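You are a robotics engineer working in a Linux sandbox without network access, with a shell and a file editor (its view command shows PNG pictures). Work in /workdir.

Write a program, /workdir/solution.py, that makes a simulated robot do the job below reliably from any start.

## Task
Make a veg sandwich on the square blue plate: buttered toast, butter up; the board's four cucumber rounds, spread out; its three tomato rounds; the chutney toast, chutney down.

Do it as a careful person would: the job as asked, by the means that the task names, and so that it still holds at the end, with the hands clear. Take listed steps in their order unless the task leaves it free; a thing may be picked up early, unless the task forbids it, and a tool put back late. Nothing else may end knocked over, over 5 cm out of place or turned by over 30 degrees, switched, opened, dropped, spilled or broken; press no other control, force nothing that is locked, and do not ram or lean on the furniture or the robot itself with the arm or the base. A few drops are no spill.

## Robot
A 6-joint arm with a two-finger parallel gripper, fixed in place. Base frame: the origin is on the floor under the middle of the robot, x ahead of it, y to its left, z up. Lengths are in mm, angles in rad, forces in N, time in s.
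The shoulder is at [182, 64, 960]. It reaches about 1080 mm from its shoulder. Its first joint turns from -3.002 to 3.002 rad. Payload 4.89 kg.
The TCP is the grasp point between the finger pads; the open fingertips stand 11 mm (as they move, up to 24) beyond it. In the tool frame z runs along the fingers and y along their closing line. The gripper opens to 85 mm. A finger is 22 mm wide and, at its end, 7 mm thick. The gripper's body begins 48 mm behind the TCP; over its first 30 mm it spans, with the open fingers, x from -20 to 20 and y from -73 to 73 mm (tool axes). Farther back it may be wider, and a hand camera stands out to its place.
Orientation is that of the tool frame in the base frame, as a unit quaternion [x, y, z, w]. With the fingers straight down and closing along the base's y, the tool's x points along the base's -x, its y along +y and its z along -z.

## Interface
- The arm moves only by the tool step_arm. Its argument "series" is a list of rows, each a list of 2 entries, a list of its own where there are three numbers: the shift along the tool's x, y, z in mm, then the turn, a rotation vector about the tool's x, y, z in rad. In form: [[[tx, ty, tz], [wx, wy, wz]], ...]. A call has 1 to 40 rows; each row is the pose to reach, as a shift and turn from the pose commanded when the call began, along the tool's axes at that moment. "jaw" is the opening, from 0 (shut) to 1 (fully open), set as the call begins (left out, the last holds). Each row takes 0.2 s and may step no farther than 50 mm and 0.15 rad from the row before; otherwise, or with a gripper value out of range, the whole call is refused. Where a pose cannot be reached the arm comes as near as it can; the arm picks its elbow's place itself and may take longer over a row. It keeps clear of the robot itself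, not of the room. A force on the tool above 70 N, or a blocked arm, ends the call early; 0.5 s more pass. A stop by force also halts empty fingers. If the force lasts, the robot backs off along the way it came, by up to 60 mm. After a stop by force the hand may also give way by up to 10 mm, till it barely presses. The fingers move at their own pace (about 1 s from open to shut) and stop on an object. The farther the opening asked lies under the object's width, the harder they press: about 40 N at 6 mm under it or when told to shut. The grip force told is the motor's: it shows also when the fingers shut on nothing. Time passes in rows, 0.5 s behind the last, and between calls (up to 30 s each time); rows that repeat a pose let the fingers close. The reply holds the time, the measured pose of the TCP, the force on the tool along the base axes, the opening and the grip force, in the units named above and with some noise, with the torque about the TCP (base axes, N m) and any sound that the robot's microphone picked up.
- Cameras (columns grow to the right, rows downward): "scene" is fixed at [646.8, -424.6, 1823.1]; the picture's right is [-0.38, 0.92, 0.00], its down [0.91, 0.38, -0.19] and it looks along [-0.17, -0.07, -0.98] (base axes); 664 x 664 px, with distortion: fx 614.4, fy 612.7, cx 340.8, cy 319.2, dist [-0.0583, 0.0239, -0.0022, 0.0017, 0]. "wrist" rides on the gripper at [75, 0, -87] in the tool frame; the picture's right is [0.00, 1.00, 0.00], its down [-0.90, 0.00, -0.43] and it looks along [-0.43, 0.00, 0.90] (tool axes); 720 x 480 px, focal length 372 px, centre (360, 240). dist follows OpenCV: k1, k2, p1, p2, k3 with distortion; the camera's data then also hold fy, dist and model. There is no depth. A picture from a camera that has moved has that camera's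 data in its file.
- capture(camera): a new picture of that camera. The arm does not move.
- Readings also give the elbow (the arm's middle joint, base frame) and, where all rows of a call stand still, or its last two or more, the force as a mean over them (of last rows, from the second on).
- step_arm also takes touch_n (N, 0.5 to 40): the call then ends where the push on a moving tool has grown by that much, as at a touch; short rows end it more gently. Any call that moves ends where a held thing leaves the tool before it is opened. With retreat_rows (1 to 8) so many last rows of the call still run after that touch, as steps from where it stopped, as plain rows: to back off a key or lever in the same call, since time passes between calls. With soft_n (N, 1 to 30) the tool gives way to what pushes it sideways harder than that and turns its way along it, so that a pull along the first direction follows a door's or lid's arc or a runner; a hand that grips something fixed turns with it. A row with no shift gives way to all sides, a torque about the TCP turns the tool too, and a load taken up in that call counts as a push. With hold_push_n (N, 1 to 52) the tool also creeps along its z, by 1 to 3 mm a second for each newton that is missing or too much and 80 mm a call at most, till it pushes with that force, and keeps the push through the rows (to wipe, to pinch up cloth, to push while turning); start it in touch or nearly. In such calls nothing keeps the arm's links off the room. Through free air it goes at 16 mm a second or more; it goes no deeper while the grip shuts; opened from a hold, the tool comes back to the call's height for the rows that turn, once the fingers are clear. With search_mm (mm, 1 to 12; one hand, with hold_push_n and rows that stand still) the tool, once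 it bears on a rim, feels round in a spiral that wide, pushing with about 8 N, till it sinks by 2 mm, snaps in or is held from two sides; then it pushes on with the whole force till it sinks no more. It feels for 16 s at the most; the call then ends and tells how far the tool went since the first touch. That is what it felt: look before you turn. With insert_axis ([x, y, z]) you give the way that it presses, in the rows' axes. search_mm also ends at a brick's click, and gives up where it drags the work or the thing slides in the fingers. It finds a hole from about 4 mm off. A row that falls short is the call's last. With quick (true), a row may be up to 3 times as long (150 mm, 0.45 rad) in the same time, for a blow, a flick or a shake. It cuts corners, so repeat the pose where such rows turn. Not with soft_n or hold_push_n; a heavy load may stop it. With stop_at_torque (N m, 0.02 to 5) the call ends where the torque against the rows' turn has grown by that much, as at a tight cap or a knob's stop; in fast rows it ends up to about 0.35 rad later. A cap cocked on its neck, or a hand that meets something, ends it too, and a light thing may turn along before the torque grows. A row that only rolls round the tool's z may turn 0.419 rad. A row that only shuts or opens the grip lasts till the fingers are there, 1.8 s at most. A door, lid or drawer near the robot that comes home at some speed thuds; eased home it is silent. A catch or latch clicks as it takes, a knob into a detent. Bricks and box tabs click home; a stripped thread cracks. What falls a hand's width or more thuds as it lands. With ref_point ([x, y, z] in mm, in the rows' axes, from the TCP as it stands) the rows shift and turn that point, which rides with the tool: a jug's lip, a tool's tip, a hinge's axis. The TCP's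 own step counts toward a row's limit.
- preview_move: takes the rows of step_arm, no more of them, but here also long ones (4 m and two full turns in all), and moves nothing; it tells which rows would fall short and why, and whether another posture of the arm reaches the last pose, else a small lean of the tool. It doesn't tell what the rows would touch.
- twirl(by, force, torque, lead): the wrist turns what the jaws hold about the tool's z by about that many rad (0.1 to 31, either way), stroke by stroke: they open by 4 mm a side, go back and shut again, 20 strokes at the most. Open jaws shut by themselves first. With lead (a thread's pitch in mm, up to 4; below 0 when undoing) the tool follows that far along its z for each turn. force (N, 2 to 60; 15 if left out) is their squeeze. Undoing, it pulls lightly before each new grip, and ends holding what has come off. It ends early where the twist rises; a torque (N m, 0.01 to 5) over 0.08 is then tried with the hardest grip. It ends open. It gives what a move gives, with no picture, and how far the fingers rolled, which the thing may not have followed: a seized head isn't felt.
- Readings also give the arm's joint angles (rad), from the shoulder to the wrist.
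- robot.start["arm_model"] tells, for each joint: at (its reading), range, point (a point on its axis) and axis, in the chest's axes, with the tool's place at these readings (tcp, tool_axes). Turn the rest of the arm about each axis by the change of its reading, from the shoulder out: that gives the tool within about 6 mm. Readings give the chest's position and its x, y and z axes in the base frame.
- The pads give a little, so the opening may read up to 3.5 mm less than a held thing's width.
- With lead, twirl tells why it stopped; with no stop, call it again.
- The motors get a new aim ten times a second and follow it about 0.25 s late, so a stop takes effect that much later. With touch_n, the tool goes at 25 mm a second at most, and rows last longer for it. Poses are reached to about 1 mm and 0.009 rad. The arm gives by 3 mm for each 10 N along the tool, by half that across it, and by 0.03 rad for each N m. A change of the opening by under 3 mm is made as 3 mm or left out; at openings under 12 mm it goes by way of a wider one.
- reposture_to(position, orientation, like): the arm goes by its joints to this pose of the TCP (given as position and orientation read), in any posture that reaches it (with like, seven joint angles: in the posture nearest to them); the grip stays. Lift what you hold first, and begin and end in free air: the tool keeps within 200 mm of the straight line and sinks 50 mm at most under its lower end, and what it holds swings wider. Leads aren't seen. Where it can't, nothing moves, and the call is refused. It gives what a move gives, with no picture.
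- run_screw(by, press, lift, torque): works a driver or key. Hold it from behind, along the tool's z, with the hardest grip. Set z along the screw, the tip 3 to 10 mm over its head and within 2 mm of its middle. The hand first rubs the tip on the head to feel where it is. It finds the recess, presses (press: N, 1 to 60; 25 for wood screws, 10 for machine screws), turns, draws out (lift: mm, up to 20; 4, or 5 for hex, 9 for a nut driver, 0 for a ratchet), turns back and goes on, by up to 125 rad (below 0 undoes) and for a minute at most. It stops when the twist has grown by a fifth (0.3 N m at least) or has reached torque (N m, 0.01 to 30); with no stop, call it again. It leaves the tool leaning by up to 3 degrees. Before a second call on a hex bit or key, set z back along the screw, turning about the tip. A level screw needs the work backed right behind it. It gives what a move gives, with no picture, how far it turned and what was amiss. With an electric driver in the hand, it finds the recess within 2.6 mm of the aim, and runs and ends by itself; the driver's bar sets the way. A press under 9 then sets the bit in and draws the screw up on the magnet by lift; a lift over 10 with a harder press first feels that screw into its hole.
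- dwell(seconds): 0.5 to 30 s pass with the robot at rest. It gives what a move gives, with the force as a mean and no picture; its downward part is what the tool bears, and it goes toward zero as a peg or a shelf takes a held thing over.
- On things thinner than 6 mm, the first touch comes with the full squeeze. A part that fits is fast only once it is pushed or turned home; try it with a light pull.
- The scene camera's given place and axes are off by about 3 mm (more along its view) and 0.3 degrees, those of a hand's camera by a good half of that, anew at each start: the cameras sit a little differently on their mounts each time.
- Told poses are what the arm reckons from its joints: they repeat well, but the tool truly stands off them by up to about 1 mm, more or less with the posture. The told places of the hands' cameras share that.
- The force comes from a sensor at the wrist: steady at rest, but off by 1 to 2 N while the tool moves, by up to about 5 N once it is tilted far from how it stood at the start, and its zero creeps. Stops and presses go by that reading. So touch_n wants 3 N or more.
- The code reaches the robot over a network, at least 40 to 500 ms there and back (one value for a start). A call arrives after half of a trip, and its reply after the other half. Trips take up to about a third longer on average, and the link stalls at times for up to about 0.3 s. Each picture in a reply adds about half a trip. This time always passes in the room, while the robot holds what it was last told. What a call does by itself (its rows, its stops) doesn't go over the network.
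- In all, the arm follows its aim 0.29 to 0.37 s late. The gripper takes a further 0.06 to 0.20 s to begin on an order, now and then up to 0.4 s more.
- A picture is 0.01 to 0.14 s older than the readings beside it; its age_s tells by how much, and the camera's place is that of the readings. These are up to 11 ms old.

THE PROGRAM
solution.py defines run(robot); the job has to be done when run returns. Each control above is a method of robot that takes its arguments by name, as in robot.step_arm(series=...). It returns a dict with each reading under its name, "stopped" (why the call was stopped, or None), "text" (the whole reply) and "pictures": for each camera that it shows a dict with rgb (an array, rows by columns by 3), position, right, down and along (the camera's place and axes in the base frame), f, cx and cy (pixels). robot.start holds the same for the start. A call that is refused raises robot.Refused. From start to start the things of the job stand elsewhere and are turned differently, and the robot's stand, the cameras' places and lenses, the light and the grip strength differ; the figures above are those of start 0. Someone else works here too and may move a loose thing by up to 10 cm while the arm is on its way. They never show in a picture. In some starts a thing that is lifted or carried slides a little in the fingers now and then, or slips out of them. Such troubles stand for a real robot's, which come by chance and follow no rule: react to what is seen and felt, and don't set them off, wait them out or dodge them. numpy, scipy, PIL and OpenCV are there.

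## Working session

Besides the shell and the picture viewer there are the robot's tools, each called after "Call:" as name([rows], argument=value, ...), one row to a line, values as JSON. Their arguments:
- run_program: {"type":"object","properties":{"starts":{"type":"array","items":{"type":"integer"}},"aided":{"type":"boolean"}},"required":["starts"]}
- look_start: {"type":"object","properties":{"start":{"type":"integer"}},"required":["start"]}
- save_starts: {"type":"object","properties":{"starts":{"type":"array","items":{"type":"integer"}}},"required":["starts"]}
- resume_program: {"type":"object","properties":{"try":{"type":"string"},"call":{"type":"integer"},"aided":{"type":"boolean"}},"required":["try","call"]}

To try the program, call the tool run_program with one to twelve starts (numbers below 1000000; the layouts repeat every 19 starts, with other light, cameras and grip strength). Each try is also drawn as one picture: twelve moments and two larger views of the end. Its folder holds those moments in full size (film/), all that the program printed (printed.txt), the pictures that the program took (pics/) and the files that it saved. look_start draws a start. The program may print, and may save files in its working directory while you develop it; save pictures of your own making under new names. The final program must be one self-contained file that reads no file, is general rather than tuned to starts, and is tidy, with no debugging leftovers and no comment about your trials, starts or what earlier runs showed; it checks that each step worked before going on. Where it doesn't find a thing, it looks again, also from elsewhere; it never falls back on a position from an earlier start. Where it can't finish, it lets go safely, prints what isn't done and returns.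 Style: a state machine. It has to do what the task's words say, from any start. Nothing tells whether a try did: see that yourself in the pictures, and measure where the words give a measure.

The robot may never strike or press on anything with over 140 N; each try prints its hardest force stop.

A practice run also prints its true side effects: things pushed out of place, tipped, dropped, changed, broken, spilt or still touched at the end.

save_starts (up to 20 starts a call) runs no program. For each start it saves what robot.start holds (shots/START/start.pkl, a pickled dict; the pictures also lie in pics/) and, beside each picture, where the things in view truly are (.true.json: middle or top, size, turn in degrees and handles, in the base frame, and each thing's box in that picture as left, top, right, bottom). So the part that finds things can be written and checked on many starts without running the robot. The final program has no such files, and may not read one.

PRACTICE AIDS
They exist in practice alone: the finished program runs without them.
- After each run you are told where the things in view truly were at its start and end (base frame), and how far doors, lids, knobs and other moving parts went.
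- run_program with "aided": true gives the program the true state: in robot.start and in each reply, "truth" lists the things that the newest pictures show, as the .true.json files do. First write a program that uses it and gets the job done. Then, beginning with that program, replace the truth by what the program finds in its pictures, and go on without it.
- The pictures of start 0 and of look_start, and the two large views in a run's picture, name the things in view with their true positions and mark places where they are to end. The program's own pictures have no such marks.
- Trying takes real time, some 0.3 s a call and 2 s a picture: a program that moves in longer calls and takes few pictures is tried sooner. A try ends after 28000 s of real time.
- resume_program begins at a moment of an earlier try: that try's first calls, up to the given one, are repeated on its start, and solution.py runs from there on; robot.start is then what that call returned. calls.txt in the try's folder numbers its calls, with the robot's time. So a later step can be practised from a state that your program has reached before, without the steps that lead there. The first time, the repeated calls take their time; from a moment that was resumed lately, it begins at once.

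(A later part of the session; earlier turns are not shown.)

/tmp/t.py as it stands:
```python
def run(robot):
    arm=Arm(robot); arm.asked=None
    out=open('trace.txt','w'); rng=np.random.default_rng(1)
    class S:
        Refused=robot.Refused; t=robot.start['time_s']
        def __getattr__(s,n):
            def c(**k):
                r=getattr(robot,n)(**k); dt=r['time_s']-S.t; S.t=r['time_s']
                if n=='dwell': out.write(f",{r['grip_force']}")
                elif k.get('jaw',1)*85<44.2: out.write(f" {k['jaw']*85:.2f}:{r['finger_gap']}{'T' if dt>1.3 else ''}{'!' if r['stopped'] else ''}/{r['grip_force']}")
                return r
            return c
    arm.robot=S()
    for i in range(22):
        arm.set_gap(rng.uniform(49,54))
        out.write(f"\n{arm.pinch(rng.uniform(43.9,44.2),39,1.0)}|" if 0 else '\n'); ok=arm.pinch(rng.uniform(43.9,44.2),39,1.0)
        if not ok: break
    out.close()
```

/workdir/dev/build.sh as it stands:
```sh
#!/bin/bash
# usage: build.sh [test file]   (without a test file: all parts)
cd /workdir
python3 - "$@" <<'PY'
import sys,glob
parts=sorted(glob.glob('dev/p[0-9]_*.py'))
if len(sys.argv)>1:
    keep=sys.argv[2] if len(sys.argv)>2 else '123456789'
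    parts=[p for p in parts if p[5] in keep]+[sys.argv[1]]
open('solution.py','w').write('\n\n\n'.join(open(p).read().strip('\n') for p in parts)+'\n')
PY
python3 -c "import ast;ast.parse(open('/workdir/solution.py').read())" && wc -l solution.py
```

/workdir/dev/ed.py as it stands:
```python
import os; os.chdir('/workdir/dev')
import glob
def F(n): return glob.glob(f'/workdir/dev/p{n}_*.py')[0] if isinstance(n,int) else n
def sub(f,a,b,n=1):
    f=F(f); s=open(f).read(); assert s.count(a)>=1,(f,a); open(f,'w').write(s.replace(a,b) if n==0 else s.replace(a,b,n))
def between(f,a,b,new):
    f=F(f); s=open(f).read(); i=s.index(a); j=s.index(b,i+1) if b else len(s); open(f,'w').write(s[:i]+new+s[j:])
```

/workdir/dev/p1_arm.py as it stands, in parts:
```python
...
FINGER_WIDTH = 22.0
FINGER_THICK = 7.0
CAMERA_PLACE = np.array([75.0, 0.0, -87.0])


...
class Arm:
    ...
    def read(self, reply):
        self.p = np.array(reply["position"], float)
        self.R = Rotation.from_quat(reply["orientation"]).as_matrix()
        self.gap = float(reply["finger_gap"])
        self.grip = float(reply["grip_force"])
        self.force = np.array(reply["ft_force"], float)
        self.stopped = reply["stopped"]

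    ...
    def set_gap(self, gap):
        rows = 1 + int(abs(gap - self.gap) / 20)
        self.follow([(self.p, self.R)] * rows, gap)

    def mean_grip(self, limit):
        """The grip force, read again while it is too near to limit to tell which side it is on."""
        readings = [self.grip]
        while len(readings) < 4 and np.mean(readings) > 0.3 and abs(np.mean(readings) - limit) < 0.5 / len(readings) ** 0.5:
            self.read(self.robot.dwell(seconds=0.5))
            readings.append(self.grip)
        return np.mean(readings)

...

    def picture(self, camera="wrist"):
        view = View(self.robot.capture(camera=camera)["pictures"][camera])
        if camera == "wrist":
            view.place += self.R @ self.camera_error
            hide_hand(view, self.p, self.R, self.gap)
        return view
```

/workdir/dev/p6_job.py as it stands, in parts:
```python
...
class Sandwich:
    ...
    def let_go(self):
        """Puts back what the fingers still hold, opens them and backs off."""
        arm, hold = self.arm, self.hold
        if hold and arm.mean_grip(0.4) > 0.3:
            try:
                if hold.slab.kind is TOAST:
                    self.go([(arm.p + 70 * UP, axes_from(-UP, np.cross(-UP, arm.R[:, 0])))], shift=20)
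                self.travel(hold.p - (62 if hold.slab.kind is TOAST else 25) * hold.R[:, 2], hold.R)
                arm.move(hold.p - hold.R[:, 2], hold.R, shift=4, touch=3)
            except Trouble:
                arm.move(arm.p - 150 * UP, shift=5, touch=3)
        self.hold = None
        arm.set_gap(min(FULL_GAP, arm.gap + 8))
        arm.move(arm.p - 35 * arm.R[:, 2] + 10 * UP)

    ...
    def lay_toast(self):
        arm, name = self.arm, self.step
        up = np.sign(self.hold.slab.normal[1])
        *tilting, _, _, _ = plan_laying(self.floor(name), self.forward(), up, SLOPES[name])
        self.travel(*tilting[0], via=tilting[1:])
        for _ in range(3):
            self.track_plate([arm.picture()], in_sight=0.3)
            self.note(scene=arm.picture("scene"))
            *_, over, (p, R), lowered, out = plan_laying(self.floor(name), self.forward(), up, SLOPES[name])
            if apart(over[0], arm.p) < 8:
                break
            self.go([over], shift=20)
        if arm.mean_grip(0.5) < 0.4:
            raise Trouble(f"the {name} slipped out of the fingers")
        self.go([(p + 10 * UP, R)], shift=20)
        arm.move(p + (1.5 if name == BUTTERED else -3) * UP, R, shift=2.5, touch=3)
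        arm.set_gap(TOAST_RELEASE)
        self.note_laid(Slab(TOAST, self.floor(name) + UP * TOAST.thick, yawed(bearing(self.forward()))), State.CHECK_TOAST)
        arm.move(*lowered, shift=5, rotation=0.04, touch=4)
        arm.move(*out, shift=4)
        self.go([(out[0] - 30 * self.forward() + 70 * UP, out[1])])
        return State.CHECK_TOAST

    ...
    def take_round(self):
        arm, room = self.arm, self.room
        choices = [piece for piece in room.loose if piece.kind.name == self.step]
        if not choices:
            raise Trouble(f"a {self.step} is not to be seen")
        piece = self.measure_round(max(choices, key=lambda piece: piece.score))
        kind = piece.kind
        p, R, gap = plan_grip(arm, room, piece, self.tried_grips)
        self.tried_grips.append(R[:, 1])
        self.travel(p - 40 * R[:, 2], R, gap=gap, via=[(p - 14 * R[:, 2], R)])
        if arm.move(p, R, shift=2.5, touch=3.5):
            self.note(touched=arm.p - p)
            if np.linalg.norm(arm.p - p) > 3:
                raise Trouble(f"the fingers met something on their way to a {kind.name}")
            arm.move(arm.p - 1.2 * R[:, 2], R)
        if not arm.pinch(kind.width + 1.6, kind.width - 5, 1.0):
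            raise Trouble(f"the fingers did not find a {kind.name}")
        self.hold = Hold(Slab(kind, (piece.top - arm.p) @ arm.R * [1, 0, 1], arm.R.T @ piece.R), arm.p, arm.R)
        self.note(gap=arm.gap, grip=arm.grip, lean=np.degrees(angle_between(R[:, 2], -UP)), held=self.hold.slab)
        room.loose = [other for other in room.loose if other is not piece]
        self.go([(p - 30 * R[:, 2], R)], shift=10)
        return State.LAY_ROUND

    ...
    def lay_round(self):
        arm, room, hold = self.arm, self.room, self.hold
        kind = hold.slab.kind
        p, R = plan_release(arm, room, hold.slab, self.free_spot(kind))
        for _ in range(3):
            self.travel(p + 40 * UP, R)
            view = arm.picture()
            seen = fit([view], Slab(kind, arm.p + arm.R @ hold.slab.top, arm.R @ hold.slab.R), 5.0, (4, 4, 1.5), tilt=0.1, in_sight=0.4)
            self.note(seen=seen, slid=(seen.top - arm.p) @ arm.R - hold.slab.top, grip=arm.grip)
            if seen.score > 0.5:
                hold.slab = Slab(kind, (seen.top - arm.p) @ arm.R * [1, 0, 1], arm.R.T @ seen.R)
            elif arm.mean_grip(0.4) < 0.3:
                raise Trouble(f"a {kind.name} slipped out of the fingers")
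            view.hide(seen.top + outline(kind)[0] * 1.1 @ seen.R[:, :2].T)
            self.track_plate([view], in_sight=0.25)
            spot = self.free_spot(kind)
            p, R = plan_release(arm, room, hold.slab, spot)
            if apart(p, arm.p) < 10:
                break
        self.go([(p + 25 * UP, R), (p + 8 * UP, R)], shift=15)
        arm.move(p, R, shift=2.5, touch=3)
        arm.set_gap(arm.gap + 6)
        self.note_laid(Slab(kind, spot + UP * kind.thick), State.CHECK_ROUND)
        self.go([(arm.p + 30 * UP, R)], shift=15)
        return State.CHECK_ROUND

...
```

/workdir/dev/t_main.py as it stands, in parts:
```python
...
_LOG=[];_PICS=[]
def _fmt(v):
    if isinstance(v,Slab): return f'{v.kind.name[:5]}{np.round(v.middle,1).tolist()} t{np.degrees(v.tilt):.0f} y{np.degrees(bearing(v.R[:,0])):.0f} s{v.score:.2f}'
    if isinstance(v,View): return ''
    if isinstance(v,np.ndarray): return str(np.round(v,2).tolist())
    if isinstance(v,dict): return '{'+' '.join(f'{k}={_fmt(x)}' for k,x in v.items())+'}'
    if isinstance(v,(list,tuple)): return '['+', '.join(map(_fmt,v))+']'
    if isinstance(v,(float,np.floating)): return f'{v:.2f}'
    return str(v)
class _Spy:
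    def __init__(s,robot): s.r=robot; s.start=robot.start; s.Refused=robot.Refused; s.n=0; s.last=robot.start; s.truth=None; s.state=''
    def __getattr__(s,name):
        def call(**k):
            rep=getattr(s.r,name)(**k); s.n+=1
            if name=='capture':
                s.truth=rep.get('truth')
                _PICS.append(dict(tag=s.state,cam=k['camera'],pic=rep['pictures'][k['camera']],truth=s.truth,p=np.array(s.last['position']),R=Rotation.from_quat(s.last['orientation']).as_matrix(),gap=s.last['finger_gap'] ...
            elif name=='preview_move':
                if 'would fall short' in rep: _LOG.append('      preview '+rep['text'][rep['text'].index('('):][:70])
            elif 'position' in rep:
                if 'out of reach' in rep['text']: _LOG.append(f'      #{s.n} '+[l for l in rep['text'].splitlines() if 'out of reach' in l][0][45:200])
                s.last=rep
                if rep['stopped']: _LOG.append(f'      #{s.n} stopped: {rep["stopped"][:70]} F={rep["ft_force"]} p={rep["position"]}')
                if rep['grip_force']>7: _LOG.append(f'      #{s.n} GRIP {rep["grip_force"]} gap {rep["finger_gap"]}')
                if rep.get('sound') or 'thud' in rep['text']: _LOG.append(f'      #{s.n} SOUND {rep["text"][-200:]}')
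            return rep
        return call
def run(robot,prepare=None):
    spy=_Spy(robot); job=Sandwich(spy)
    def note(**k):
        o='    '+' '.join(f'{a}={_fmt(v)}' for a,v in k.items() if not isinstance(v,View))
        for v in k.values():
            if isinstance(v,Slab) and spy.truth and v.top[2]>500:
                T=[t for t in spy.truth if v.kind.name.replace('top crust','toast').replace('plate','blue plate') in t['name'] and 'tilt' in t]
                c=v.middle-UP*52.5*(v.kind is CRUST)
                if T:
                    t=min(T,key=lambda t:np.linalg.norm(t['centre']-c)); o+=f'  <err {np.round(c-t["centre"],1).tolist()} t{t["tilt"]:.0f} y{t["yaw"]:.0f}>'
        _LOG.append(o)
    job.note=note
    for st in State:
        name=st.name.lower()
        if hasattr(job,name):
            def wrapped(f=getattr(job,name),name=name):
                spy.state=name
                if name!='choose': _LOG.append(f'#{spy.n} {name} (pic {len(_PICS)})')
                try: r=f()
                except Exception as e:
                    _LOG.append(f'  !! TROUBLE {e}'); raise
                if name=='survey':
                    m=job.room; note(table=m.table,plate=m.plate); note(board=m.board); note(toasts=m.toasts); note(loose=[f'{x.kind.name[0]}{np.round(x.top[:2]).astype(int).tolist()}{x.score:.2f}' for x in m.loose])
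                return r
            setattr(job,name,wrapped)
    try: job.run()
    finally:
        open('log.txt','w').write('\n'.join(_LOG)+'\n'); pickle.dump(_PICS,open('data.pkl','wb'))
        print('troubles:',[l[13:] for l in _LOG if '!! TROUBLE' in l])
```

```bash
cd /workdir
python3 - <<'E'
exec(open('/workdir/dev/ed.py').read())
between(1,"    def mean_grip(","    def picture(",'''    def feel(self, limit):
        """The mean opening and grip force, read until it is clear on which side of limit the force is."""
        gaps, grips = [self.gap], [self.grip]
        while len(grips) < 8:
            self.read(self.robot.dwell(seconds=0.5))
            gaps.append(self.gap)
            grips.append(self.grip)
            if max(grips) < 0.25 or abs(np.mean(grips) - limit) > 0.6 / np.sqrt(len(grips)):
                break
        return np.mean(gaps), np.mean(grips)

    def holds(self):
        return self.feel(0.25)[1] > 0.25

    def close_in(self, asked, narrowest, step, force):
        """Closes again and again, each time a little farther, until the grip has a force; tells that force, or 0."""
        while asked > narrowest:
            self.set_gap(asked)
            gap, grip = self.feel(force)
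            if grip > force:
                return grip
            self.set_gap(asked + JAW_STROKE)
            asked = asked - step if grip > 0.25 else min(asked - step, gap - 0.45)
        return 0.0

    def pinch(self, widest, narrowest, force):
        """Feels for a soft thing's width and holds it lightly; tells whether there was one.

        The jaws make no small moves, and they crush what is a millimetre wider than the opening asked.
        A faint first hold is therefore made anew in finer steps, which ends on the firmest that is safe.
        """
        grip = self.close_in(widest, narrowest, 0.25, force)
        if 0 < grip < 0.9:
            touched = self.asked
            self.set_gap(touched + JAW_STROKE)
            grip = self.close_in(touched + 0.3, touched - 1.3, 0.12, force)
        return grip > 0

''')
sub(1,"FINGER_THICK = 7.0\n","FINGER_THICK = 7.0\nJAW_STROKE = 4.5\n")
sub(6,"hold and arm.mean_grip(0.4) > 0.3:","hold and arm.holds():")
sub(6,"if arm.mean_grip(0.5) < 0.4:","if not arm.holds():")
sub(6,"elif arm.mean_grip(0.4) < 0.3:","elif not arm.holds():")
sub(6,"kind.width - 5, 1.0)","kind.width - 5, 0.45)")
sub('t_main.py',"                s.last=rep\n","""                s.last=rep
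                if s.trace is not None:
                    if name=='dwell': s.trace+=f",{rep['grip_force']}"
                    elif k.get('jaw',1)*85<s.prev: s.trace+=f" {k['jaw']*85:.2f}:{rep['finger_gap']}{'T' if rep['time_s']-s.t>1.45 else ''}{'!' if rep['stopped'] else ''}/{rep['grip_force']}"
                s.t=rep['time_s']
                if 'jaw' in k: s.prev=k['jaw']*85
""")
sub('t_main.py',"s.truth=None;","s.truth=None; s.trace=None; s.prev=85; s.t=0;")
sub('t_main.py',"    job.note=note\n","""    job.note=note
    pinch=job.arm.pinch
    def traced(*a):
        spy.trace=''; r=pinch(*a); _LOG.append('    pinch '+' '.join(spy.trace.split()[-7:])); spy.trace=None; return r
    job.arm.pinch=traced
""")
sub('t_main.py',"return str(np.round(v,2).tolist())","return str(np.round(v.astype(float),2).tolist())")
E
sed -i 's/39,1.0)/39,0.45)/g; s/range(22)/range(14)/' /tmp/t.py; dev/build.sh /tmp/t.py 12
```

```text
369 solution.py
```

Call:
resume_program(try="021_start22", call=209)

```text
start 22: the program ran to its end; ended at 765 s after 509 calls; force stops 0; side effects: sw tomato2 is still touched; picture: runs/024_start22/film.png
truly, at the start (base frame, mm): buttered toast middle [118.0, -464.0, 816.0], turned 176.0 degrees; cucumber round middle [729.0, -430.0, 775.0], turned -128.0 degrees; cucumber round middle [542.0, -550.0, 775.0], turned 63.0 degrees; cucumber round middle [537.0, -431.0, 775.0], turned 10.0 degrees; cucumber round middle [446.0, -458.0, 774.0], turned 171.0 degrees; tomato round middle [642.0, -534.0, 776.0], turned 163.0 degrees; tomato round middle [418.0, -545.0, 764.0], turned 170.0 degrees; tomato round middle [736.0, -574.0, 776.0], turned 88.0 degrees; chutney toast middle [114.0, -520.0, 816.0], turned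 176.0 degrees; square blue plate middle [296.0, -468.0, 764.0], turned 2.0 degrees; pale wooden board middle [595.0, -495.0, 766.0], turned 180.0 degrees
truly, at the end (base frame, mm): buttered toast middle [295.0, -466.0, 771.0], turned -88.0 degrees; cucumber round middle [271.0, -493.0, 781.0], turned -170.0 degrees; cucumber round middle [320.0, -490.0, 781.0], turned 43.0 degrees; cucumber round middle [269.0, -442.0, 781.0], turned -17.0 degrees; cucumber round middle [313.0, -435.0, 781.0], turned 128.0 degrees; tomato round middle [642.0, -534.0, 776.0], turned 163.0 degrees; tomato round middle [418.0, -545.0, 764.0], turned 170.0 degrees; tomato round middle [736.0, -574.0, 776.0], turned 88.0 degrees; chutney toast middle [114.0, -520.0, 816.0], turned 176.0 degrees; square blue plate middle [296.0, -468.0, 764.0], turned 2.0 degrees; brass bowl middle [823.0, -550.0, 780.0], turned 180.0 degrees; small steel dip bowl middle [850.0, -662.0, 778.0], turned 0.0 degrees; pale wooden board middle [595.0, -495.0, 766.0], turned 180.0 degrees; steel bowl of green chutney middle [600.0, -672.0, 782.0], turned 0.0 degrees; brass tumbler middle [936.0, -440.0, 797.0], turned -180.0 degrees; teak coffee stand middle [1023.0, -555.0, 769.0], turned 180.0 degrees
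```

```bash
cd /workdir; cat runs/024*/trace.txt
```

```text
 44.19:44.0/0.1,0.1 43.55:44.0/0.2,0.0 43.30:44.0/0.1,0.1 43.05:42.8/0.4,0.2,0.4,0.6,0.2,0.3,0.1,0.0 42.80:42.8/0.0,0.2 42.35:42.8/0.1,0.0 42.10:42.4/0.6,0.6,0.6,1.0,0.6,1.2 42.40:42.4/0.2,0.8,0.7,0.8,0.8,0.9
 44.18:44.4/0.0,0.0 43.93:44.4/0.0,0.0 43.68:44.4/0.0,0.0 43.43:43.2/0.0,0.0 42.75:43.2/0.0,0.0 42.50:42.4/0.8,0.7,0.9 42.80:42.8/0.4,0.4,0.8,0.6,0.5,0.6,0.9,1.0
 44.03:44.8/0.1,0.1 43.78:43.6/0.0,0.1 43.15:43.6/0.1,0.1 42.90:42.8/0.6,0.7,1.1 43.20:43.6/0.1,0.1 43.08:42.8/0.2,0.1 42.35:42.8/0.3,0.0,0.3,0.0 42.23:42.0/0.9,0.2,0.8,1.1,0.2,0.3,0.7,0.9
 44.02:44.0/0.0,0.1 43.55:44.0/0.1,0.1 43.30:43.2/0.1,0.0 42.75:43.2/0.1,0.0 42.50:43.2/0.2,0.1 42.25:42.4/0.1,0.5,0.4,0.6,0.9,0.6,0.0,0.5 42.00:42.4/0.5,0.2,0.4,0.8,1.0,0.7,0.9,0.3 42.30:42.8T/0.4,0.2,0.5,0.5,0.4,1.2,1.0,0.6
 43.91:43.6/0.1,0.1 43.15:43.6/0.1,0.1 42.90:42.8/0.5,0.6,0.5,0.4,0.9,0.6,0.7,0.6 43.20:43.6/0.1,0.0 43.08:43.6/0.1,0.0 42.96:42.8/0.7,0.6,0.1,0.5,0.2,0.9,0.5,0.2
 44.06:44.0/0.0,0.1 43.55:44.0/0.1,0.1 43.30:44.0/0.0,0.1 43.05:42.8/0.5,0.2,0.7,0.2,0.3,0.5,0.9,0.0 42.80:42.8/0.0,0.0 42.35:42.8/0.0,0.1 42.10:42.4/0.8,1.0
 44.14:44.0/0.0,0.1 43.55:43.2T/0.0,0.1 42.75:43.2/0.0,0.1 42.50:42.4/0.0,0.4,0.8,0.5,0.9,0.3,0.4,1.1 42.80:43.2/0.0,0.1 42.68:42.4/0.8,0.4,0.5,0.2,0.5,0.4,0.4,0.3 42.56:42.8/0.5,0.8,0.4,0.6,0.0,0.3,0.5,0.5 42.44:42.8/1.0,0.7,0.6,0.8
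 44.04:43.6/0.1,0.0 43.15:43.6/0.0,0.1 42.90:42.8/0.3,0.3,0.5,1.0,0.3,0.6,0.2,0.2 42.65:42.8/0.3,0.1,0.2,0.3,0.3,0.4,0.7,0.3 42.40:42.8/0.0,0.1 42.15:42.4/1.0,0.6,0.4,0.5,0.6,1.0,0.5,0.7 42.45:42.4/0.1,0.6,0.7,0.5,0.6,0.4,0.3,0.4 42.33:42.4/1.0,0.4,0.6,0.1,0.5,0.5,0.6,0.3
 44.02:44.4/0.0,0.1 43.77:43.6/0.1,0.0 43.15:43.6/0.1,0.0 42.90:43.6/0.0,0.0 42.65:42.8/0.8,0.7,0.9 42.95:42.8/0.6,0.5,0.5,0.6,0.7,0.3,1.5,0.2
 43.98:43.6/0.1,0.3,0.1,0.0 43.15:43.6/0.0,0.1 42.90:42.8/0.1,0.3,0.1,0.1 42.35:42.8/0.8,0.3,0.3,0.2,0.2,0.2,0.0,0.1 42.10:42.0/0.4,0.5,0.9,0.4,0.6,0.5,0.5,0.7 42.40:42.4/0.1,0.3,0.7,0.5,0.5,0.0,1.1,0.3 42.28:42.4/1.1,0.5,0.4,1.0,1.3
 43.98:44.4/0.0,0.0 43.73:43.6/0.1,0.1 43.15:43.6/0.2,0.0 42.90:43.6/0.1,0.1 42.65:42.8/1.0,0.7,0.8 42.95:42.8/0.2,0.4,0.5,0.5,0.2,0.9,0.4,0.1 42.83:42.8/0.5,0.0,0.1,0.3,0.4,0.9,0.0,0.6 42.71:42.8/0.3,0.3,0.0,0.4,0.3,0.1,0.3,0.4 42.59:42.8/0.0,0.1 42.35:42.8/0.0,0.1 42.23:42.4/0.8,0.7,0.4,0.8,1.1
 44.19:44.0/0.0,0.0 43.55:43.2/0.0,0.0 42.75:43.2/0.1,0.1 42.50:42.4/0.4,0.4,0.2,0.8,0.3,0.2,0.9,0.5 42.80:43.2/0.1,0.1 42.68:42.4/0.3,0.8,0.9,0.6,0.6,0.3,1.0,0.0
 44.12:44.4/0.0,0.0 43.87:44.4/0.1,0.1 43.62:43.6/0.0,0.0 43.15:43.6/0.2,0.1 42.90:43.6/0.1,0.1 42.65:42.8/0.5,0.1,0.2,0.7,0.8,1.1,0.9,0.9 42.95:42.8/1.0,0.4,0.4,0.6,1.0,0.5,0.4,0.6
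 43.98:43.6/0.0,0.0 43.15:43.6/0.1,0.0 42.90:42.8/0.2,0.2 42.35:42.8/0.0,0.6,0.3,0.3,0.2,0.2,0.3,0.2 42.10:42.0/0.9,0.7,1.1
```

```bash
cd /workdir/runs; for d in 014* 015* 016* 017* 019* 021* 022* 023* 024*; do echo $d $(date -r $d/solution.py +%T) $(date -r $d/calls.txt +%T) $(tail -1 $d/calls.txt); done; ls -l --time-style=full-iso 021_start22/pics | awk '{print $7,$9}' | sed -n '2p;60p;$p'; nproc; uptime
```

```text
014_start12 04:35:02 00:00:00 215 372.8 s step_arm
014_start22 04:35:02 00:00:00 370 546.2 s step_arm
015_start12 04:58:09 00:00:00 681 977.5 s step_arm
015_start22 04:58:09 00:00:00 536 587.9 s step_arm
015_start34 04:58:07 00:00:00 452 630.2 s step_arm
016_start12 05:29:48 00:00:00 688 981.4 s step_arm
016_start22 05:29:48 00:00:00 558 615.7 s step_arm
017_start22 06:20:53 00:00:00 179 241.8 s step_arm
019_start22 06:37:16 00:00:00 95 121.2 s step_arm
021_start22 06:45:23 00:00:00 451 489.6 s step_arm
022_start22 07:05:41 00:00:00 240 258.1 s dwell
023_start22 07:15:37 00:00:00 247 266.4 s step_arm
024_start22 07:18:48 00:00:00 718 764.8 s dwell
00:00:00.000000000 000_scene.json
00:00:00.000000000 151_wrist.json
00:00:00.000000000 493_wrist.png
2
 07:40:14 up  5:06,  0 users,  load average: 0.00, 0.00, 0.00
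```

```bash
cd /workdir
dev/build.sh dev/t_main.py
```

```text
1467 solution.py
```

Call:
run_program(starts=[38,39,40,43,44,45,46,47,51,55], aided=true)

```text
start 38: the program ran to its end; ended at 593 s after 536 calls; force stops 0; side effects: none; picture: runs/025_start38/film.png
truly, at the start (base frame, mm): buttered toast middle [231.0, -554.0, 816.0], turned -174.0 degrees; cucumber round middle [874.0, -503.0, 763.0], turned 37.0 degrees; cucumber round middle [570.0, -659.0, 775.0], turned 8.0 degrees; cucumber round middle [590.0, -513.0, 775.0], turned -154.0 degrees; cucumber round middle [535.0, -586.0, 774.0], turned 45.0 degrees; tomato round middle [835.0, -681.0, 773.0], turned -154.0 degrees; tomato round middle [695.0, -632.0, 776.0], turned -84.0 degrees; tomato round middle [505.0, -504.0, 769.0], turned 113.0 degrees; chutney toast middle [236.0, -610.0, 816.0], turned -174.0 degrees; square blue plate middle [444.0, -601.0, 764.0], turned -174.0 degrees; toast rack middle [233.0, -582.0, 784.0], turned -174.0 degrees; pale wooden board middle [695.0, -595.0, 766.0], turned -180.0 degrees; block of soft butter middle [539.0, -815.0, 777.0]; steel butter dish middle [540.0, -815.0, 767.0], turned 0.0 degrees
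truly, at the end (base frame, mm): buttered toast middle [442.0, -601.0, 771.0], turned 5.0 degrees; chutney toast middle [444.0, -601.0, 799.0], turned -175.0 degrees; square blue plate middle [444.0, -601.0, 764.0], turned -174.0 degrees; block of soft butter middle [539.0, -815.0, 777.0]; steel butter dish middle [540.0, -815.0, 767.0], turned 0.0 degrees; pale wooden board middle [695.0, -595.0, 766.0], turned 180.0 degrees; bread slice middle [332.0, -838.0, 786.0]; steel bowl of green chutney middle [694.0, -777.0, 782.0], turned 1.0 degrees; bread slice middle [330.0, -841.0, 773.0]; plate of spare bread middle [330.0, -840.0, 769.0], turned 40.0 degrees; toast rack middle [233.0, -582.0, 784.0], turned -174.0 degrees; steel chutney spoon middle [179.0, -838.0, 766.0], turned 84.0 degrees
troubles: ['the buttered toast is not in the rack', 'the fingers did not find a tomato round']

start 39: the program ran to its end; ended at 486 s after 431 calls; force stops 0; side effects: none; picture: runs/025_start39/film.png
truly, at the start (base frame, mm): buttered toast middle [333.0, -634.0, 816.0], turned -178.0 degrees; cucumber round middle [772.0, -556.0, 775.0], turned -111.0 degrees; cucumber round middle [592.0, -663.0, 774.0], turned 89.0 degrees; cucumber round middle [511.0, -555.0, 769.0], turned -122.0 degrees; cucumber round middle [620.0, -547.0, 773.0], turned 96.0 degrees; tomato round middle [823.0, -721.0, 774.0], turned 20.0 degrees; tomato round middle [753.0, -672.0, 776.0], turned -85.0 degrees; tomato round middle [686.0, -635.0, 776.0], turned 175.0 degrees; chutney toast middle [335.0, -690.0, 816.0], turned -178.0 degrees; square blue plate middle [499.0, -641.0, 764.0], turned 179.0 degrees
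truly, at the end (base frame, mm): buttered toast middle [501.0, -641.0, 771.0], turned -1.0 degrees; chutney toast middle [503.0, -642.0, 799.0], turned 179.0 degrees; square blue plate middle [499.0, -641.0, 764.0], turned 179.0 degrees; toast rack middle [334.0, -662.0, 784.0], turned -178.0 degrees; bread slice middle [382.0, -888.0, 786.0]; bread slice middle [380.0, -891.0, 773.0]; plate of spare bread middle [380.0, -890.0, 769.0], turned 40.0 degrees; block of soft butter middle [589.0, -865.0, 777.0]; steel butter dish middle [590.0, -865.0, 767.0], turned 0.0 degrees; steel chutney spoon middle [229.0, -888.0, 766.0], turned 84.0 degrees; pale wooden board middle [754.0, -635.0, 766.0], turned 179.0 degrees; steel bowl of green chutney middle [750.0, -822.0, 782.0], turned 0.0 degrees
troubles: []

start 40: the program ran to its end; ended at 159 s after 131 calls; force stops 0; side effects: none; picture: runs/025_start40/film.png
truly, at the start (base frame, mm): buttered toast middle [146.0, -524.0, 816.0], turned 161.0 degrees; cucumber round middle [739.0, -468.0, 775.0], turned 122.0 degrees; cucumber round middle [500.0, -493.0, 775.0], turned 114.0 degrees; cucumber round middle [640.0, -437.0, 763.0], turned 149.0 degrees; cucumber round middle [381.0, -627.0, 769.0], turned -11.0 degrees; tomato round middle [726.0, -599.0, 776.0], turned 92.0 degrees; tomato round middle [529.0, -626.0, 775.0], turned 172.0 degrees; tomato round middle [400.0, -438.0, 764.0], turned 171.0 degrees; chutney toast middle [128.0, -577.0, 816.0], turned 161.0 degrees; square blue plate middle [337.0, -529.0, 764.0], turned 172.0 degrees; toast rack middle [137.0, -550.0, 784.0], turned 161.0 degrees; steel chutney spoon middle [79.0, -788.0, 766.0], turned 84.0 degrees
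truly, at the end (base frame, mm): buttered toast middle [146.0, -524.0, 816.0], turned 161.0 degrees; cucumber round middle [739.0, -468.0, 775.0], turned 122.0 degrees; cucumber round middle [500.0, -493.0, 775.0], turned 114.0 degrees; cucumber round middle [640.0, -437.0, 763.0], turned 149.0 degrees; cucumber round middle [381.0, -627.0, 769.0], turned -11.0 degrees; tomato round middle [726.0, -599.0, 776.0], turned 92.0 degrees; tomato round middle [529.0, -626.0, 775.0], turned 172.0 degrees; tomato round middle [400.0, -438.0, 764.0], turned 171.0 degrees; chutney toast middle [128.0, -577.0, 816.0], turned 161.0 degrees; square blue plate middle [337.0, -529.0, 764.0], turned 172.0 degrees; sugar pot middle [845.0, -490.0, 781.0], turned -180.0 degrees; pale wooden board middle [601.0, -541.0, 766.0], turned -179.0 degrees; brass bowl middle [823.0, -600.0, 780.0], turned 180.0 degrees; brass tumbler middle [936.0, -490.0, 797.0], turned -180.0 degrees; steel bowl of green chutney middle [600.0, -722.0, 782.0], turned 0.0 degrees; small steel dip bowl middle [850.0, -712.0, 778.0], turned 0.0 degrees
Not done: buttered toast, cucumber round, cucumber round, cucumber round, cucumber round, tomato round, tomato round, tomato round, chutney toast. The last trouble: no toast is to be seen in the rack.
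troubles: ['the buttered toast is not in the rack', 'the buttered toast is not in the rack', 'no toast is to be seen in the rack', 'the buttered toast is not in the rack', 'no toast is to be seen in the rack', 'the buttered toast is not in the rack', 'no toast is to be seen in the rack']

start 43: the program ran to its end; ended at 530 s after 468 calls; force stops 0; side effects: none; picture: runs/025_start43/film.png
truly, at the start (base frame, mm): buttered toast middle [285.0, -417.0, 816.0], turned 177.0 degrees; cucumber round middle [590.0, -386.0, 763.0], turned -15.0 degrees; cucumber round middle [612.0, -563.0, 775.0], turned -85.0 degrees; cucumber round middle [505.0, -404.0, 768.0], turned 120.0 degrees; cucumber round middle [720.0, -565.0, 775.0], turned 60.0 degrees; tomato round middle [686.0, -461.0, 776.0], turned 74.0 degrees; tomato round middle [774.0, -375.0, 764.0], turned -64.0 degrees; tomato round middle [542.0, -563.0, 773.0], turned 130.0 degrees; chutney toast middle [282.0, -473.0, 816.0], turned 177.0 degrees; square blue plate middle [431.0, -501.0, 764.0], turned -179.0 degrees; toast rack middle [283.0, -445.0, 784.0], turned 177.0 degrees; steel chutney spoon middle [179.0, -738.0, 766.0], turned 84.0 degrees; bread slice middle [332.0, -738.0, 786.0]; bread slice middle [330.0, -741.0, 773.0]; plate of spare bread middle [330.0, -740.0, 769.0], turned 40.0 degrees
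truly, at the end (base frame, mm): buttered toast middle [431.0, -501.0, 771.0], turned -89.0 degrees; chutney toast middle [430.0, -502.0, 799.0], turned 92.0 degrees; square blue plate middle [431.0, -501.0, 764.0], turned -179.0 degrees; toast rack middle [283.0, -445.0, 784.0], turned 177.0 degrees; bread slice middle [332.0, -738.0, 786.0]; bread slice middle [330.0, -741.0, 773.0]; plate of spare bread middle [330.0, -740.0, 769.0], turned 40.0 degrees; steel chutney spoon middle [179.0, -738.0, 766.0], turned 84.0 degrees; block of soft butter middle [539.0, -715.0, 777.0]; steel butter dish middle [540.0, -715.0, 767.0], turned 0.0 degrees; pale wooden board middle [695.0, -495.0, 766.0], turned -180.0 degrees
truly, parts that move: tomato ketchup bottle flip lid turns from 0 (shut) to 150 (open) degrees: -0 at the start, -0 to -0 on the way, -0 at the end
troubles: []

start 44: the program ran to its end; ended at 993 s after 636 calls; force stops 0; side effects: none; picture: runs/025_start44/film.png
truly, at the start (base frame, mm): buttered toast middle [220.0, -507.0, 816.0], turned 175.0 degrees; cucumber round middle [559.0, -621.0, 775.0], turned -178.0 degrees; cucumber round middle [483.0, -631.0, 772.0], turned -25.0 degrees; cucumber round middle [477.0, -509.0, 774.0], turned -109.0 degrees; cucumber round middle [261.0, -430.0, 763.0], turned 115.0 degrees; tomato round middle [776.0, -624.0, 774.0], turned 78.0 degrees; tomato round middle [543.0, -557.0, 776.0], turned 52.0 degrees; tomato round middle [439.0, -436.0, 764.0], turned -88.0 degrees; chutney toast middle [215.0, -563.0, 816.0], turned 175.0 degrees; square blue plate middle [390.0, -555.0, 764.0], turned -180.0 degrees; pale wooden board middle [637.0, -542.0, 766.0], turned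 -179.0 degrees
truly, at the end (base frame, mm): buttered toast middle [389.0, -551.0, 771.0], turned 0.0 degrees; chutney toast middle [391.0, -550.0, 799.0], turned -179.0 degrees; square blue plate middle [387.0, -551.0, 764.0], turned -180.0 degrees; block of soft butter middle [489.0, -765.0, 777.0]; steel butter dish middle [490.0, -765.0, 767.0], turned 0.0 degrees; pale wooden board middle [638.0, -542.0, 766.0], turned -179.0 degrees; toast rack middle [218.0, -535.0, 784.0], turned 175.0 degrees; bread slice middle [282.0, -788.0, 786.0]; bread slice middle [280.0, -791.0, 773.0]; steel bowl of green chutney middle [650.0, -722.0, 782.0], turned 0.0 degrees; plate of spare bread middle [280.0, -790.0, 769.0], turned 40.0 degrees; steel chutney spoon middle [129.0, -788.0, 766.0], turned 84.0 degrees
troubles: ['the fingers did not find a cucumber round']

start 45: the program ran to its end; ended at 887 s after 783 calls; force stops 0; side effects: sw chutney broken; picture: runs/025_start45/film.png
truly, at the start (base frame, mm): buttered toast middle [125.0, -581.0, 816.0], turned -177.0 degrees; cucumber round middle [724.0, -591.0, 763.0], turned -175.0 degrees; cucumber round middle [383.0, -536.0, 763.0], turned -67.0 degrees; cucumber round middle [564.0, -708.0, 775.0], turned 44.0 degrees; cucumber round middle [500.0, -572.0, 775.0], turned -160.0 degrees; tomato round middle [594.0, -533.0, 764.0], turned 74.0 degrees; tomato round middle [375.0, -721.0, 770.0], turned -110.0 degrees; tomato round middle [650.0, -694.0, 776.0], turned 142.0 degrees; chutney toast middle [128.0, -637.0, 816.0], turned -177.0 degrees; square blue plate middle [290.0, -655.0, 764.0], turned 180.0 degrees; toast rack middle [127.0, -609.0, 784.0], turned -177.0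 degrees
truly, at the end (base frame, mm): buttered toast middle [291.0, -655.0, 771.0], turned 0.0 degrees; cucumber round middle [315.0, -680.0, 781.0], turned 155.0 degrees; cucumber round middle [265.0, -680.0, 781.0], turned -74.0 degrees; cucumber round middle [265.0, -632.0, 781.0], turned -150.0 degrees; cucumber round middle [315.0, -630.0, 781.0], turned 137.0 degrees; tomato round middle [266.0, -670.0, 789.0], turned -46.0 degrees; tomato round middle [290.0, -628.0, 789.0], turned 169.0 degrees; tomato round middle [315.0, -670.0, 789.0], turned 114.0 degrees; chutney toast middle [128.0, -636.0, 817.0], turned -179.0 degrees; square blue plate middle [290.0, -655.0, 764.0], turned 180.0 degrees; toast rack middle [127.0, -609.0, 784.0], turned -177.0 degrees; bread slice middle [182.0, -888.0, 786.0]; steel chutney spoon middle [29.0, -888.0, 766.0], turned 84.0 degrees; bread slice middle [180.0, -891.0, 773.0]; plate of spare bread middle [180.0, -890.0, 769.0], turned 40.0 degrees; block of soft butter middle [389.0, -865.0, 777.0]
Not done: chutney toast. The last trouble: the fingers did not find the chutney toast.
troubles: ['a tomato round slipped out of the fingers', 'a tomato round slipped out of the fingers', 'the arm did not get where it should (stopped in row 1: the held thing left the tool; the commanded pose is now the measured one)', 'the chutney toast is not in the rack', 'the fingers did not find the chutney toast', 'the fingers did not find the chutney toast', 'the fingers did not find the chutney toast', 'the fingers did not find the chutney toast', 'the fingers did not find the chutney toast']

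start 46: the program ran to its end; ended at 735 s after 549 calls; force stops 0; side effects: none; picture: runs/025_start46/film.png
truly, at the start (base frame, mm): buttered toast middle [316.0, -424.0, 816.0], turned 174.0 degrees; cucumber round middle [892.0, -432.0, 775.0], turned 89.0 degrees; cucumber round middle [551.0, -411.0, 768.0], turned 80.0 degrees; cucumber round middle [436.0, -375.0, 763.0], turned 154.0 degrees; cucumber round middle [686.0, -450.0, 775.0], turned 20.0 degrees; tomato round middle [778.0, -455.0, 776.0], turned 113.0 degrees; tomato round middle [856.0, -568.0, 776.0], turned 73.0 degrees; tomato round middle [697.0, -384.0, 764.0], turned -85.0 degrees; chutney toast middle [310.0, -480.0, 816.0], turned 174.0 degrees; square blue plate middle [500.0, -504.0, 764.0], turned -179.0 degrees; toast rack middle [313.0, -452.0, 784.0], turned 174.0 degrees; bread slice middle [382.0, -738.0, 786.0]; bread slice middle [380.0, -741.0, 773.0]; plate of spare bread middle [380.0, -740.0, 769.0], turned 40.0 degrees; steel chutney spoon middle [229.0, -738.0, 766.0], turned 84.0 degrees; block of soft butter middle [589.0, -715.0, 777.0]
truly, at the end (base frame, mm): buttered toast middle [500.0, -505.0, 771.0], turned 1.0 degrees; chutney toast middle [503.0, -506.0, 799.0], turned -179.0 degrees; square blue plate middle [500.0, -504.0, 764.0], turned -179.0 degrees; toast rack middle [313.0, -452.0, 784.0], turned 174.0 degrees; bread slice middle [382.0, -738.0, 786.0]; bread slice middle [380.0, -741.0, 773.0]; plate of spare bread middle [380.0, -740.0, 769.0], turned 40.0 degrees; block of soft butter middle [589.0, -715.0, 777.0]; steel butter dish middle [590.0, -715.0, 767.0], turned 0.0 degrees; steel chutney spoon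 middle [229.0, -738.0, 766.0], turned 84.0 degrees; pale wooden board middle [745.0, -495.0, 766.0], turned -180.0 degrees; steel bowl of green chutney middle [750.0, -672.0, 782.0], turned 0.0 degrees; cucumber slice middle [421.0, -951.0, 766.0], turned -114.0 degrees
troubles: ['the fingers did not find a cucumber round']

start 47: the program ran to its end; ended at 565 s after 360 calls; force stops 0; side effects: none; picture: runs/025_start47/film.png
truly, at the start (base frame, mm): buttered toast middle [196.0, -531.0, 816.0], turned 180.0 degrees; cucumber round middle [762.0, -480.0, 775.0], turned -120.0 degrees; cucumber round middle [659.0, -559.0, 775.0], turned 11.0 degrees; cucumber round middle [455.0, -630.0, 763.0], turned 125.0 degrees; cucumber round middle [579.0, -425.0, 763.0], turned 18.0 degrees; tomato round middle [749.0, -615.0, 776.0], turned 43.0 degrees; tomato round middle [643.0, -630.0, 774.0], turned 59.0 degrees; tomato round middle [562.0, -555.0, 776.0], turned -117.0 degrees; chutney toast middle [195.0, -587.0, 816.0], turned 180.0 degrees; square blue plate middle [386.0, -533.0, 764.0], turned -118.0 degrees; toast rack middle [195.0, -559.0, 784.0], turned 180.0 degrees; bread slice middle [282.0, -788.0, 786.0]; steel chutney spoon middle [129.0, -788.0, 766.0], turned 84.0 degrees; bread slice middle [280.0, -791.0, 773.0]; plate of spare bread middle [280.0, -790.0, 769.0], turned 40.0 degrees; block of soft butter middle [489.0, -765.0, 777.0]
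truly, at the end (base frame, mm): buttered toast middle [195.0, -531.0, 816.0], turned 179.0 degrees; cucumber round middle [762.0, -480.0, 775.0], turned -120.0 degrees; cucumber round middle [659.0, -559.0, 775.0], turned 11.0 degrees; cucumber round middle [455.0, -630.0, 763.0], turned 125.0 degrees; cucumber round middle [579.0, -425.0, 763.0], turned 18.0 degrees; tomato round middle [749.0, -615.0, 776.0], turned 43.0 degrees; tomato round middle [643.0, -630.0, 774.0], turned 59.0 degrees; tomato round middle [562.0, -555.0, 776.0], turned -117.0 degrees; chutney toast middle [195.0, -587.0, 816.0], turned 180.0 degrees; square blue plate middle [386.0, -533.0, 764.0], turned -118.0 degrees; toast rack middle [195.0, -559.0, 784.0], turned 180.0 degrees; steel chutney spoon middle [129.0, -788.0, 766.0], turned 84.0 degrees; bread slice middle [282.0, -788.0, 786.0]; bread slice middle [280.0, -791.0, 773.0]; plate of spare bread middle [280.0, -790.0, 769.0], turned 40.0 degrees; block of soft butter middle [489.0, -765.0, 777.0]
Not done: buttered toast, cucumber round, cucumber round, cucumber round, cucumber round, tomato round, tomato round, tomato round, chutney toast. The last trouble: the fingers did not find the buttered toast.
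troubles: ['the fingers did not find the buttered toast', 'the fingers did not find the buttered toast', 'the fingers did not find the buttered toast', 'the fingers did not find the buttered toast', 'the fingers did not find the buttered toast', 'the fingers did not find the buttered toast', 'the fingers did not find the buttered toast']

start 51: the program ran to its end; ended at 2444 s after 1706 calls; force stops 0; side effects: none; picture: runs/025_start51/film.png
truly, at the start (base frame, mm): buttered toast middle [636.0, 508.0, 816.0], turned 9.0 degrees; cucumber round middle [42.0, 467.0, 775.0], turned 162.0 degrees; cucumber round middle [245.0, 589.0, 775.0], turned -156.0 degrees; cucumber round middle [220.0, 515.0, 775.0], turned -110.0 degrees; cucumber round middle [338.0, 462.0, 763.0], turned 12.0 degrees; tomato round middle [108.0, 551.0, 776.0], turned 153.0 degrees; tomato round middle [8.0, 618.0, 775.0], turned -83.0 degrees; tomato round middle [241.0, 432.0, 764.0], turned -5.0 degrees; chutney toast middle [627.0, 563.0, 816.0], turned 9.0 degrees; square blue plate middle [430.0, 547.0, 764.0], turned 3.0 degrees; pale wooden board middle [155.0, 545.0, 766.0], turned 0.0 degrees; steel bowl of green chutney middle [150.0, 722.0, 782.0], turned 180.0 degrees; brass bowl middle [-73.0, 600.0, 780.0], turned 0.0 degrees; small steel dip bowl middle [-100.0, 712.0, 778.0], turned 180.0 degrees; block of soft butter middle [311.0, 765.0, 777.0]; steel butter dish middle [310.0, 765.0, 767.0], turned -180.0 degrees
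truly, at the end (base frame, mm): buttered toast middle [457.0, 485.0, 771.0], turned -178.0 degrees; cucumber round middle [481.0, 511.0, 781.0], turned 157.0 degrees; cucumber round middle [246.0, 603.0, 775.0], turned -155.0 degrees; cucumber round middle [431.0, 508.0, 781.0], turned -132.0 degrees; cucumber round middle [337.0, 462.0, 763.0], turned 12.0 degrees; tomato round middle [108.0, 552.0, 776.0], turned 152.0 degrees; tomato round middle [241.0, 432.0, 764.0], turned -5.0 degrees; chutney toast middle [627.0, 563.0, 816.0], turned 9.0 degrees; square blue plate middle [460.0, 490.0, 764.0], turned 2.0 degrees; pale wooden board middle [155.0, 546.0, 766.0], turned 0.0 degrees; steel bowl of green chutney middle [150.0, 722.0, 782.0], turned 180.0 degrees; block of soft butter middle [311.0, 765.0, 777.0]; steel butter dish middle [310.0, 765.0, 767.0], turned -180.0 degrees; brass bowl middle [-73.0, 600.0, 780.0], turned 0.0 degrees; bread slice middle [518.0, 788.0, 786.0]; small steel dip bowl middle [-100.0, 712.0, 778.0], turned 180.0 degrees
truly, parts that move: tomato ketchup bottle flip lid turns from 0 (shut) to 150 (open) degrees: -0 at the start, -0 to -0 on the way, -0 at the end
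Not done: cucumber round, cucumber round, tomato round, tomato round, tomato round, chutney toast. The last trouble: the fingers did not find a cucumber round.
troubles: ['the fingers did not find a cucumber round', 'a cucumber round slipped out of the fingers', 'the fingers did not find a cucumber round', 'a cucumber round slipped out of the fingers', 'a cucumber round slipped out of the fingers', 'a cucumber round slipped out of the fingers', 'the fingers did not find a cucumber round', 'a cucumber round slipped out of the fingers', 'a cucumber round slipped out of the fingers', 'a cucumber round slipped out of the fingers', 'the fingers did not find a cucumber round', 'the fingers did not find a cucumber round', 'the fingers did not find a cucumber round', 'the fingers did not find a cucumber round']

start 55: the program ran to its end; ended at 950 s after 619 calls; force stops 0; side effects: none; picture: runs/025_start55/film.png
truly, at the start (base frame, mm): buttered toast middle [251.0, -459.0, 816.0], turned 153.0 degrees; cucumber round middle [825.0, -426.0, 775.0], turned 20.0 degrees; cucumber round middle [570.0, -447.0, 775.0], turned -179.0 degrees; cucumber round middle [387.0, -389.0, 769.0], turned 2.0 degrees; cucumber round middle [645.0, -439.0, 775.0], turned -123.0 degrees; tomato round middle [807.0, -547.0, 776.0], turned 59.0 degrees; tomato round middle [725.0, -566.0, 776.0], turned -127.0 degrees; tomato round middle [547.0, -516.0, 775.0], turned -138.0 degrees; chutney toast middle [225.0, -509.0, 816.0], turned 153.0 degrees; square blue plate middle [418.0, -474.0, 764.0], turned 27.0 degrees
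truly, at the end (base frame, mm): buttered toast middle [417.0, -473.0, 771.0], turned -63.0 degrees; cucumber round middle [406.0, -506.0, 781.0], turned -13.0 degrees; cucumber round middle [384.0, -461.0, 781.0], turned 141.0 degrees; cucumber round middle [429.0, -439.0, 781.0], turned -44.0 degrees; cucumber round middle [451.0, -484.0, 781.0], turned -108.0 degrees; tomato round middle [415.0, -499.0, 789.0], turned 52.0 degrees; tomato round middle [394.0, -459.0, 789.0], turned -54.0 degrees; tomato round middle [442.0, -460.0, 789.0], turned 118.0 degrees; chutney toast middle [225.0, -509.0, 816.0], turned 153.0 degrees; square blue plate middle [418.0, -474.0, 764.0], turned 27.0 degrees; toast rack middle [238.0, -484.0, 784.0], turned 153.0 degrees; steel chutney spoon middle [179.0, -738.0, 766.0], turned 84.0 degrees; bread slice middle [332.0, -738.0, 786.0]; bread slice middle [330.0, -741.0, 773.0]; plate of spare bread middle [330.0, -740.0, 769.0], turned 40.0 degrees; boiled potato slice middle [152.0, -948.0, 767.0], turned 83.0 degrees
Not done: chutney toast. The last trouble: there is no room to lay the chutney toast.
troubles: ['a tomato round slipped out of the fingers', 'there is no room to lay the chutney toast', 'there is no room to lay the chutney toast', 'there is no room to lay the chutney toast', 'there is no room to lay the chutney toast', 'there is no room to lay the chutney toast', 'there is no room to lay the chutney toast', 'there is no room to lay the chutney toast']
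```

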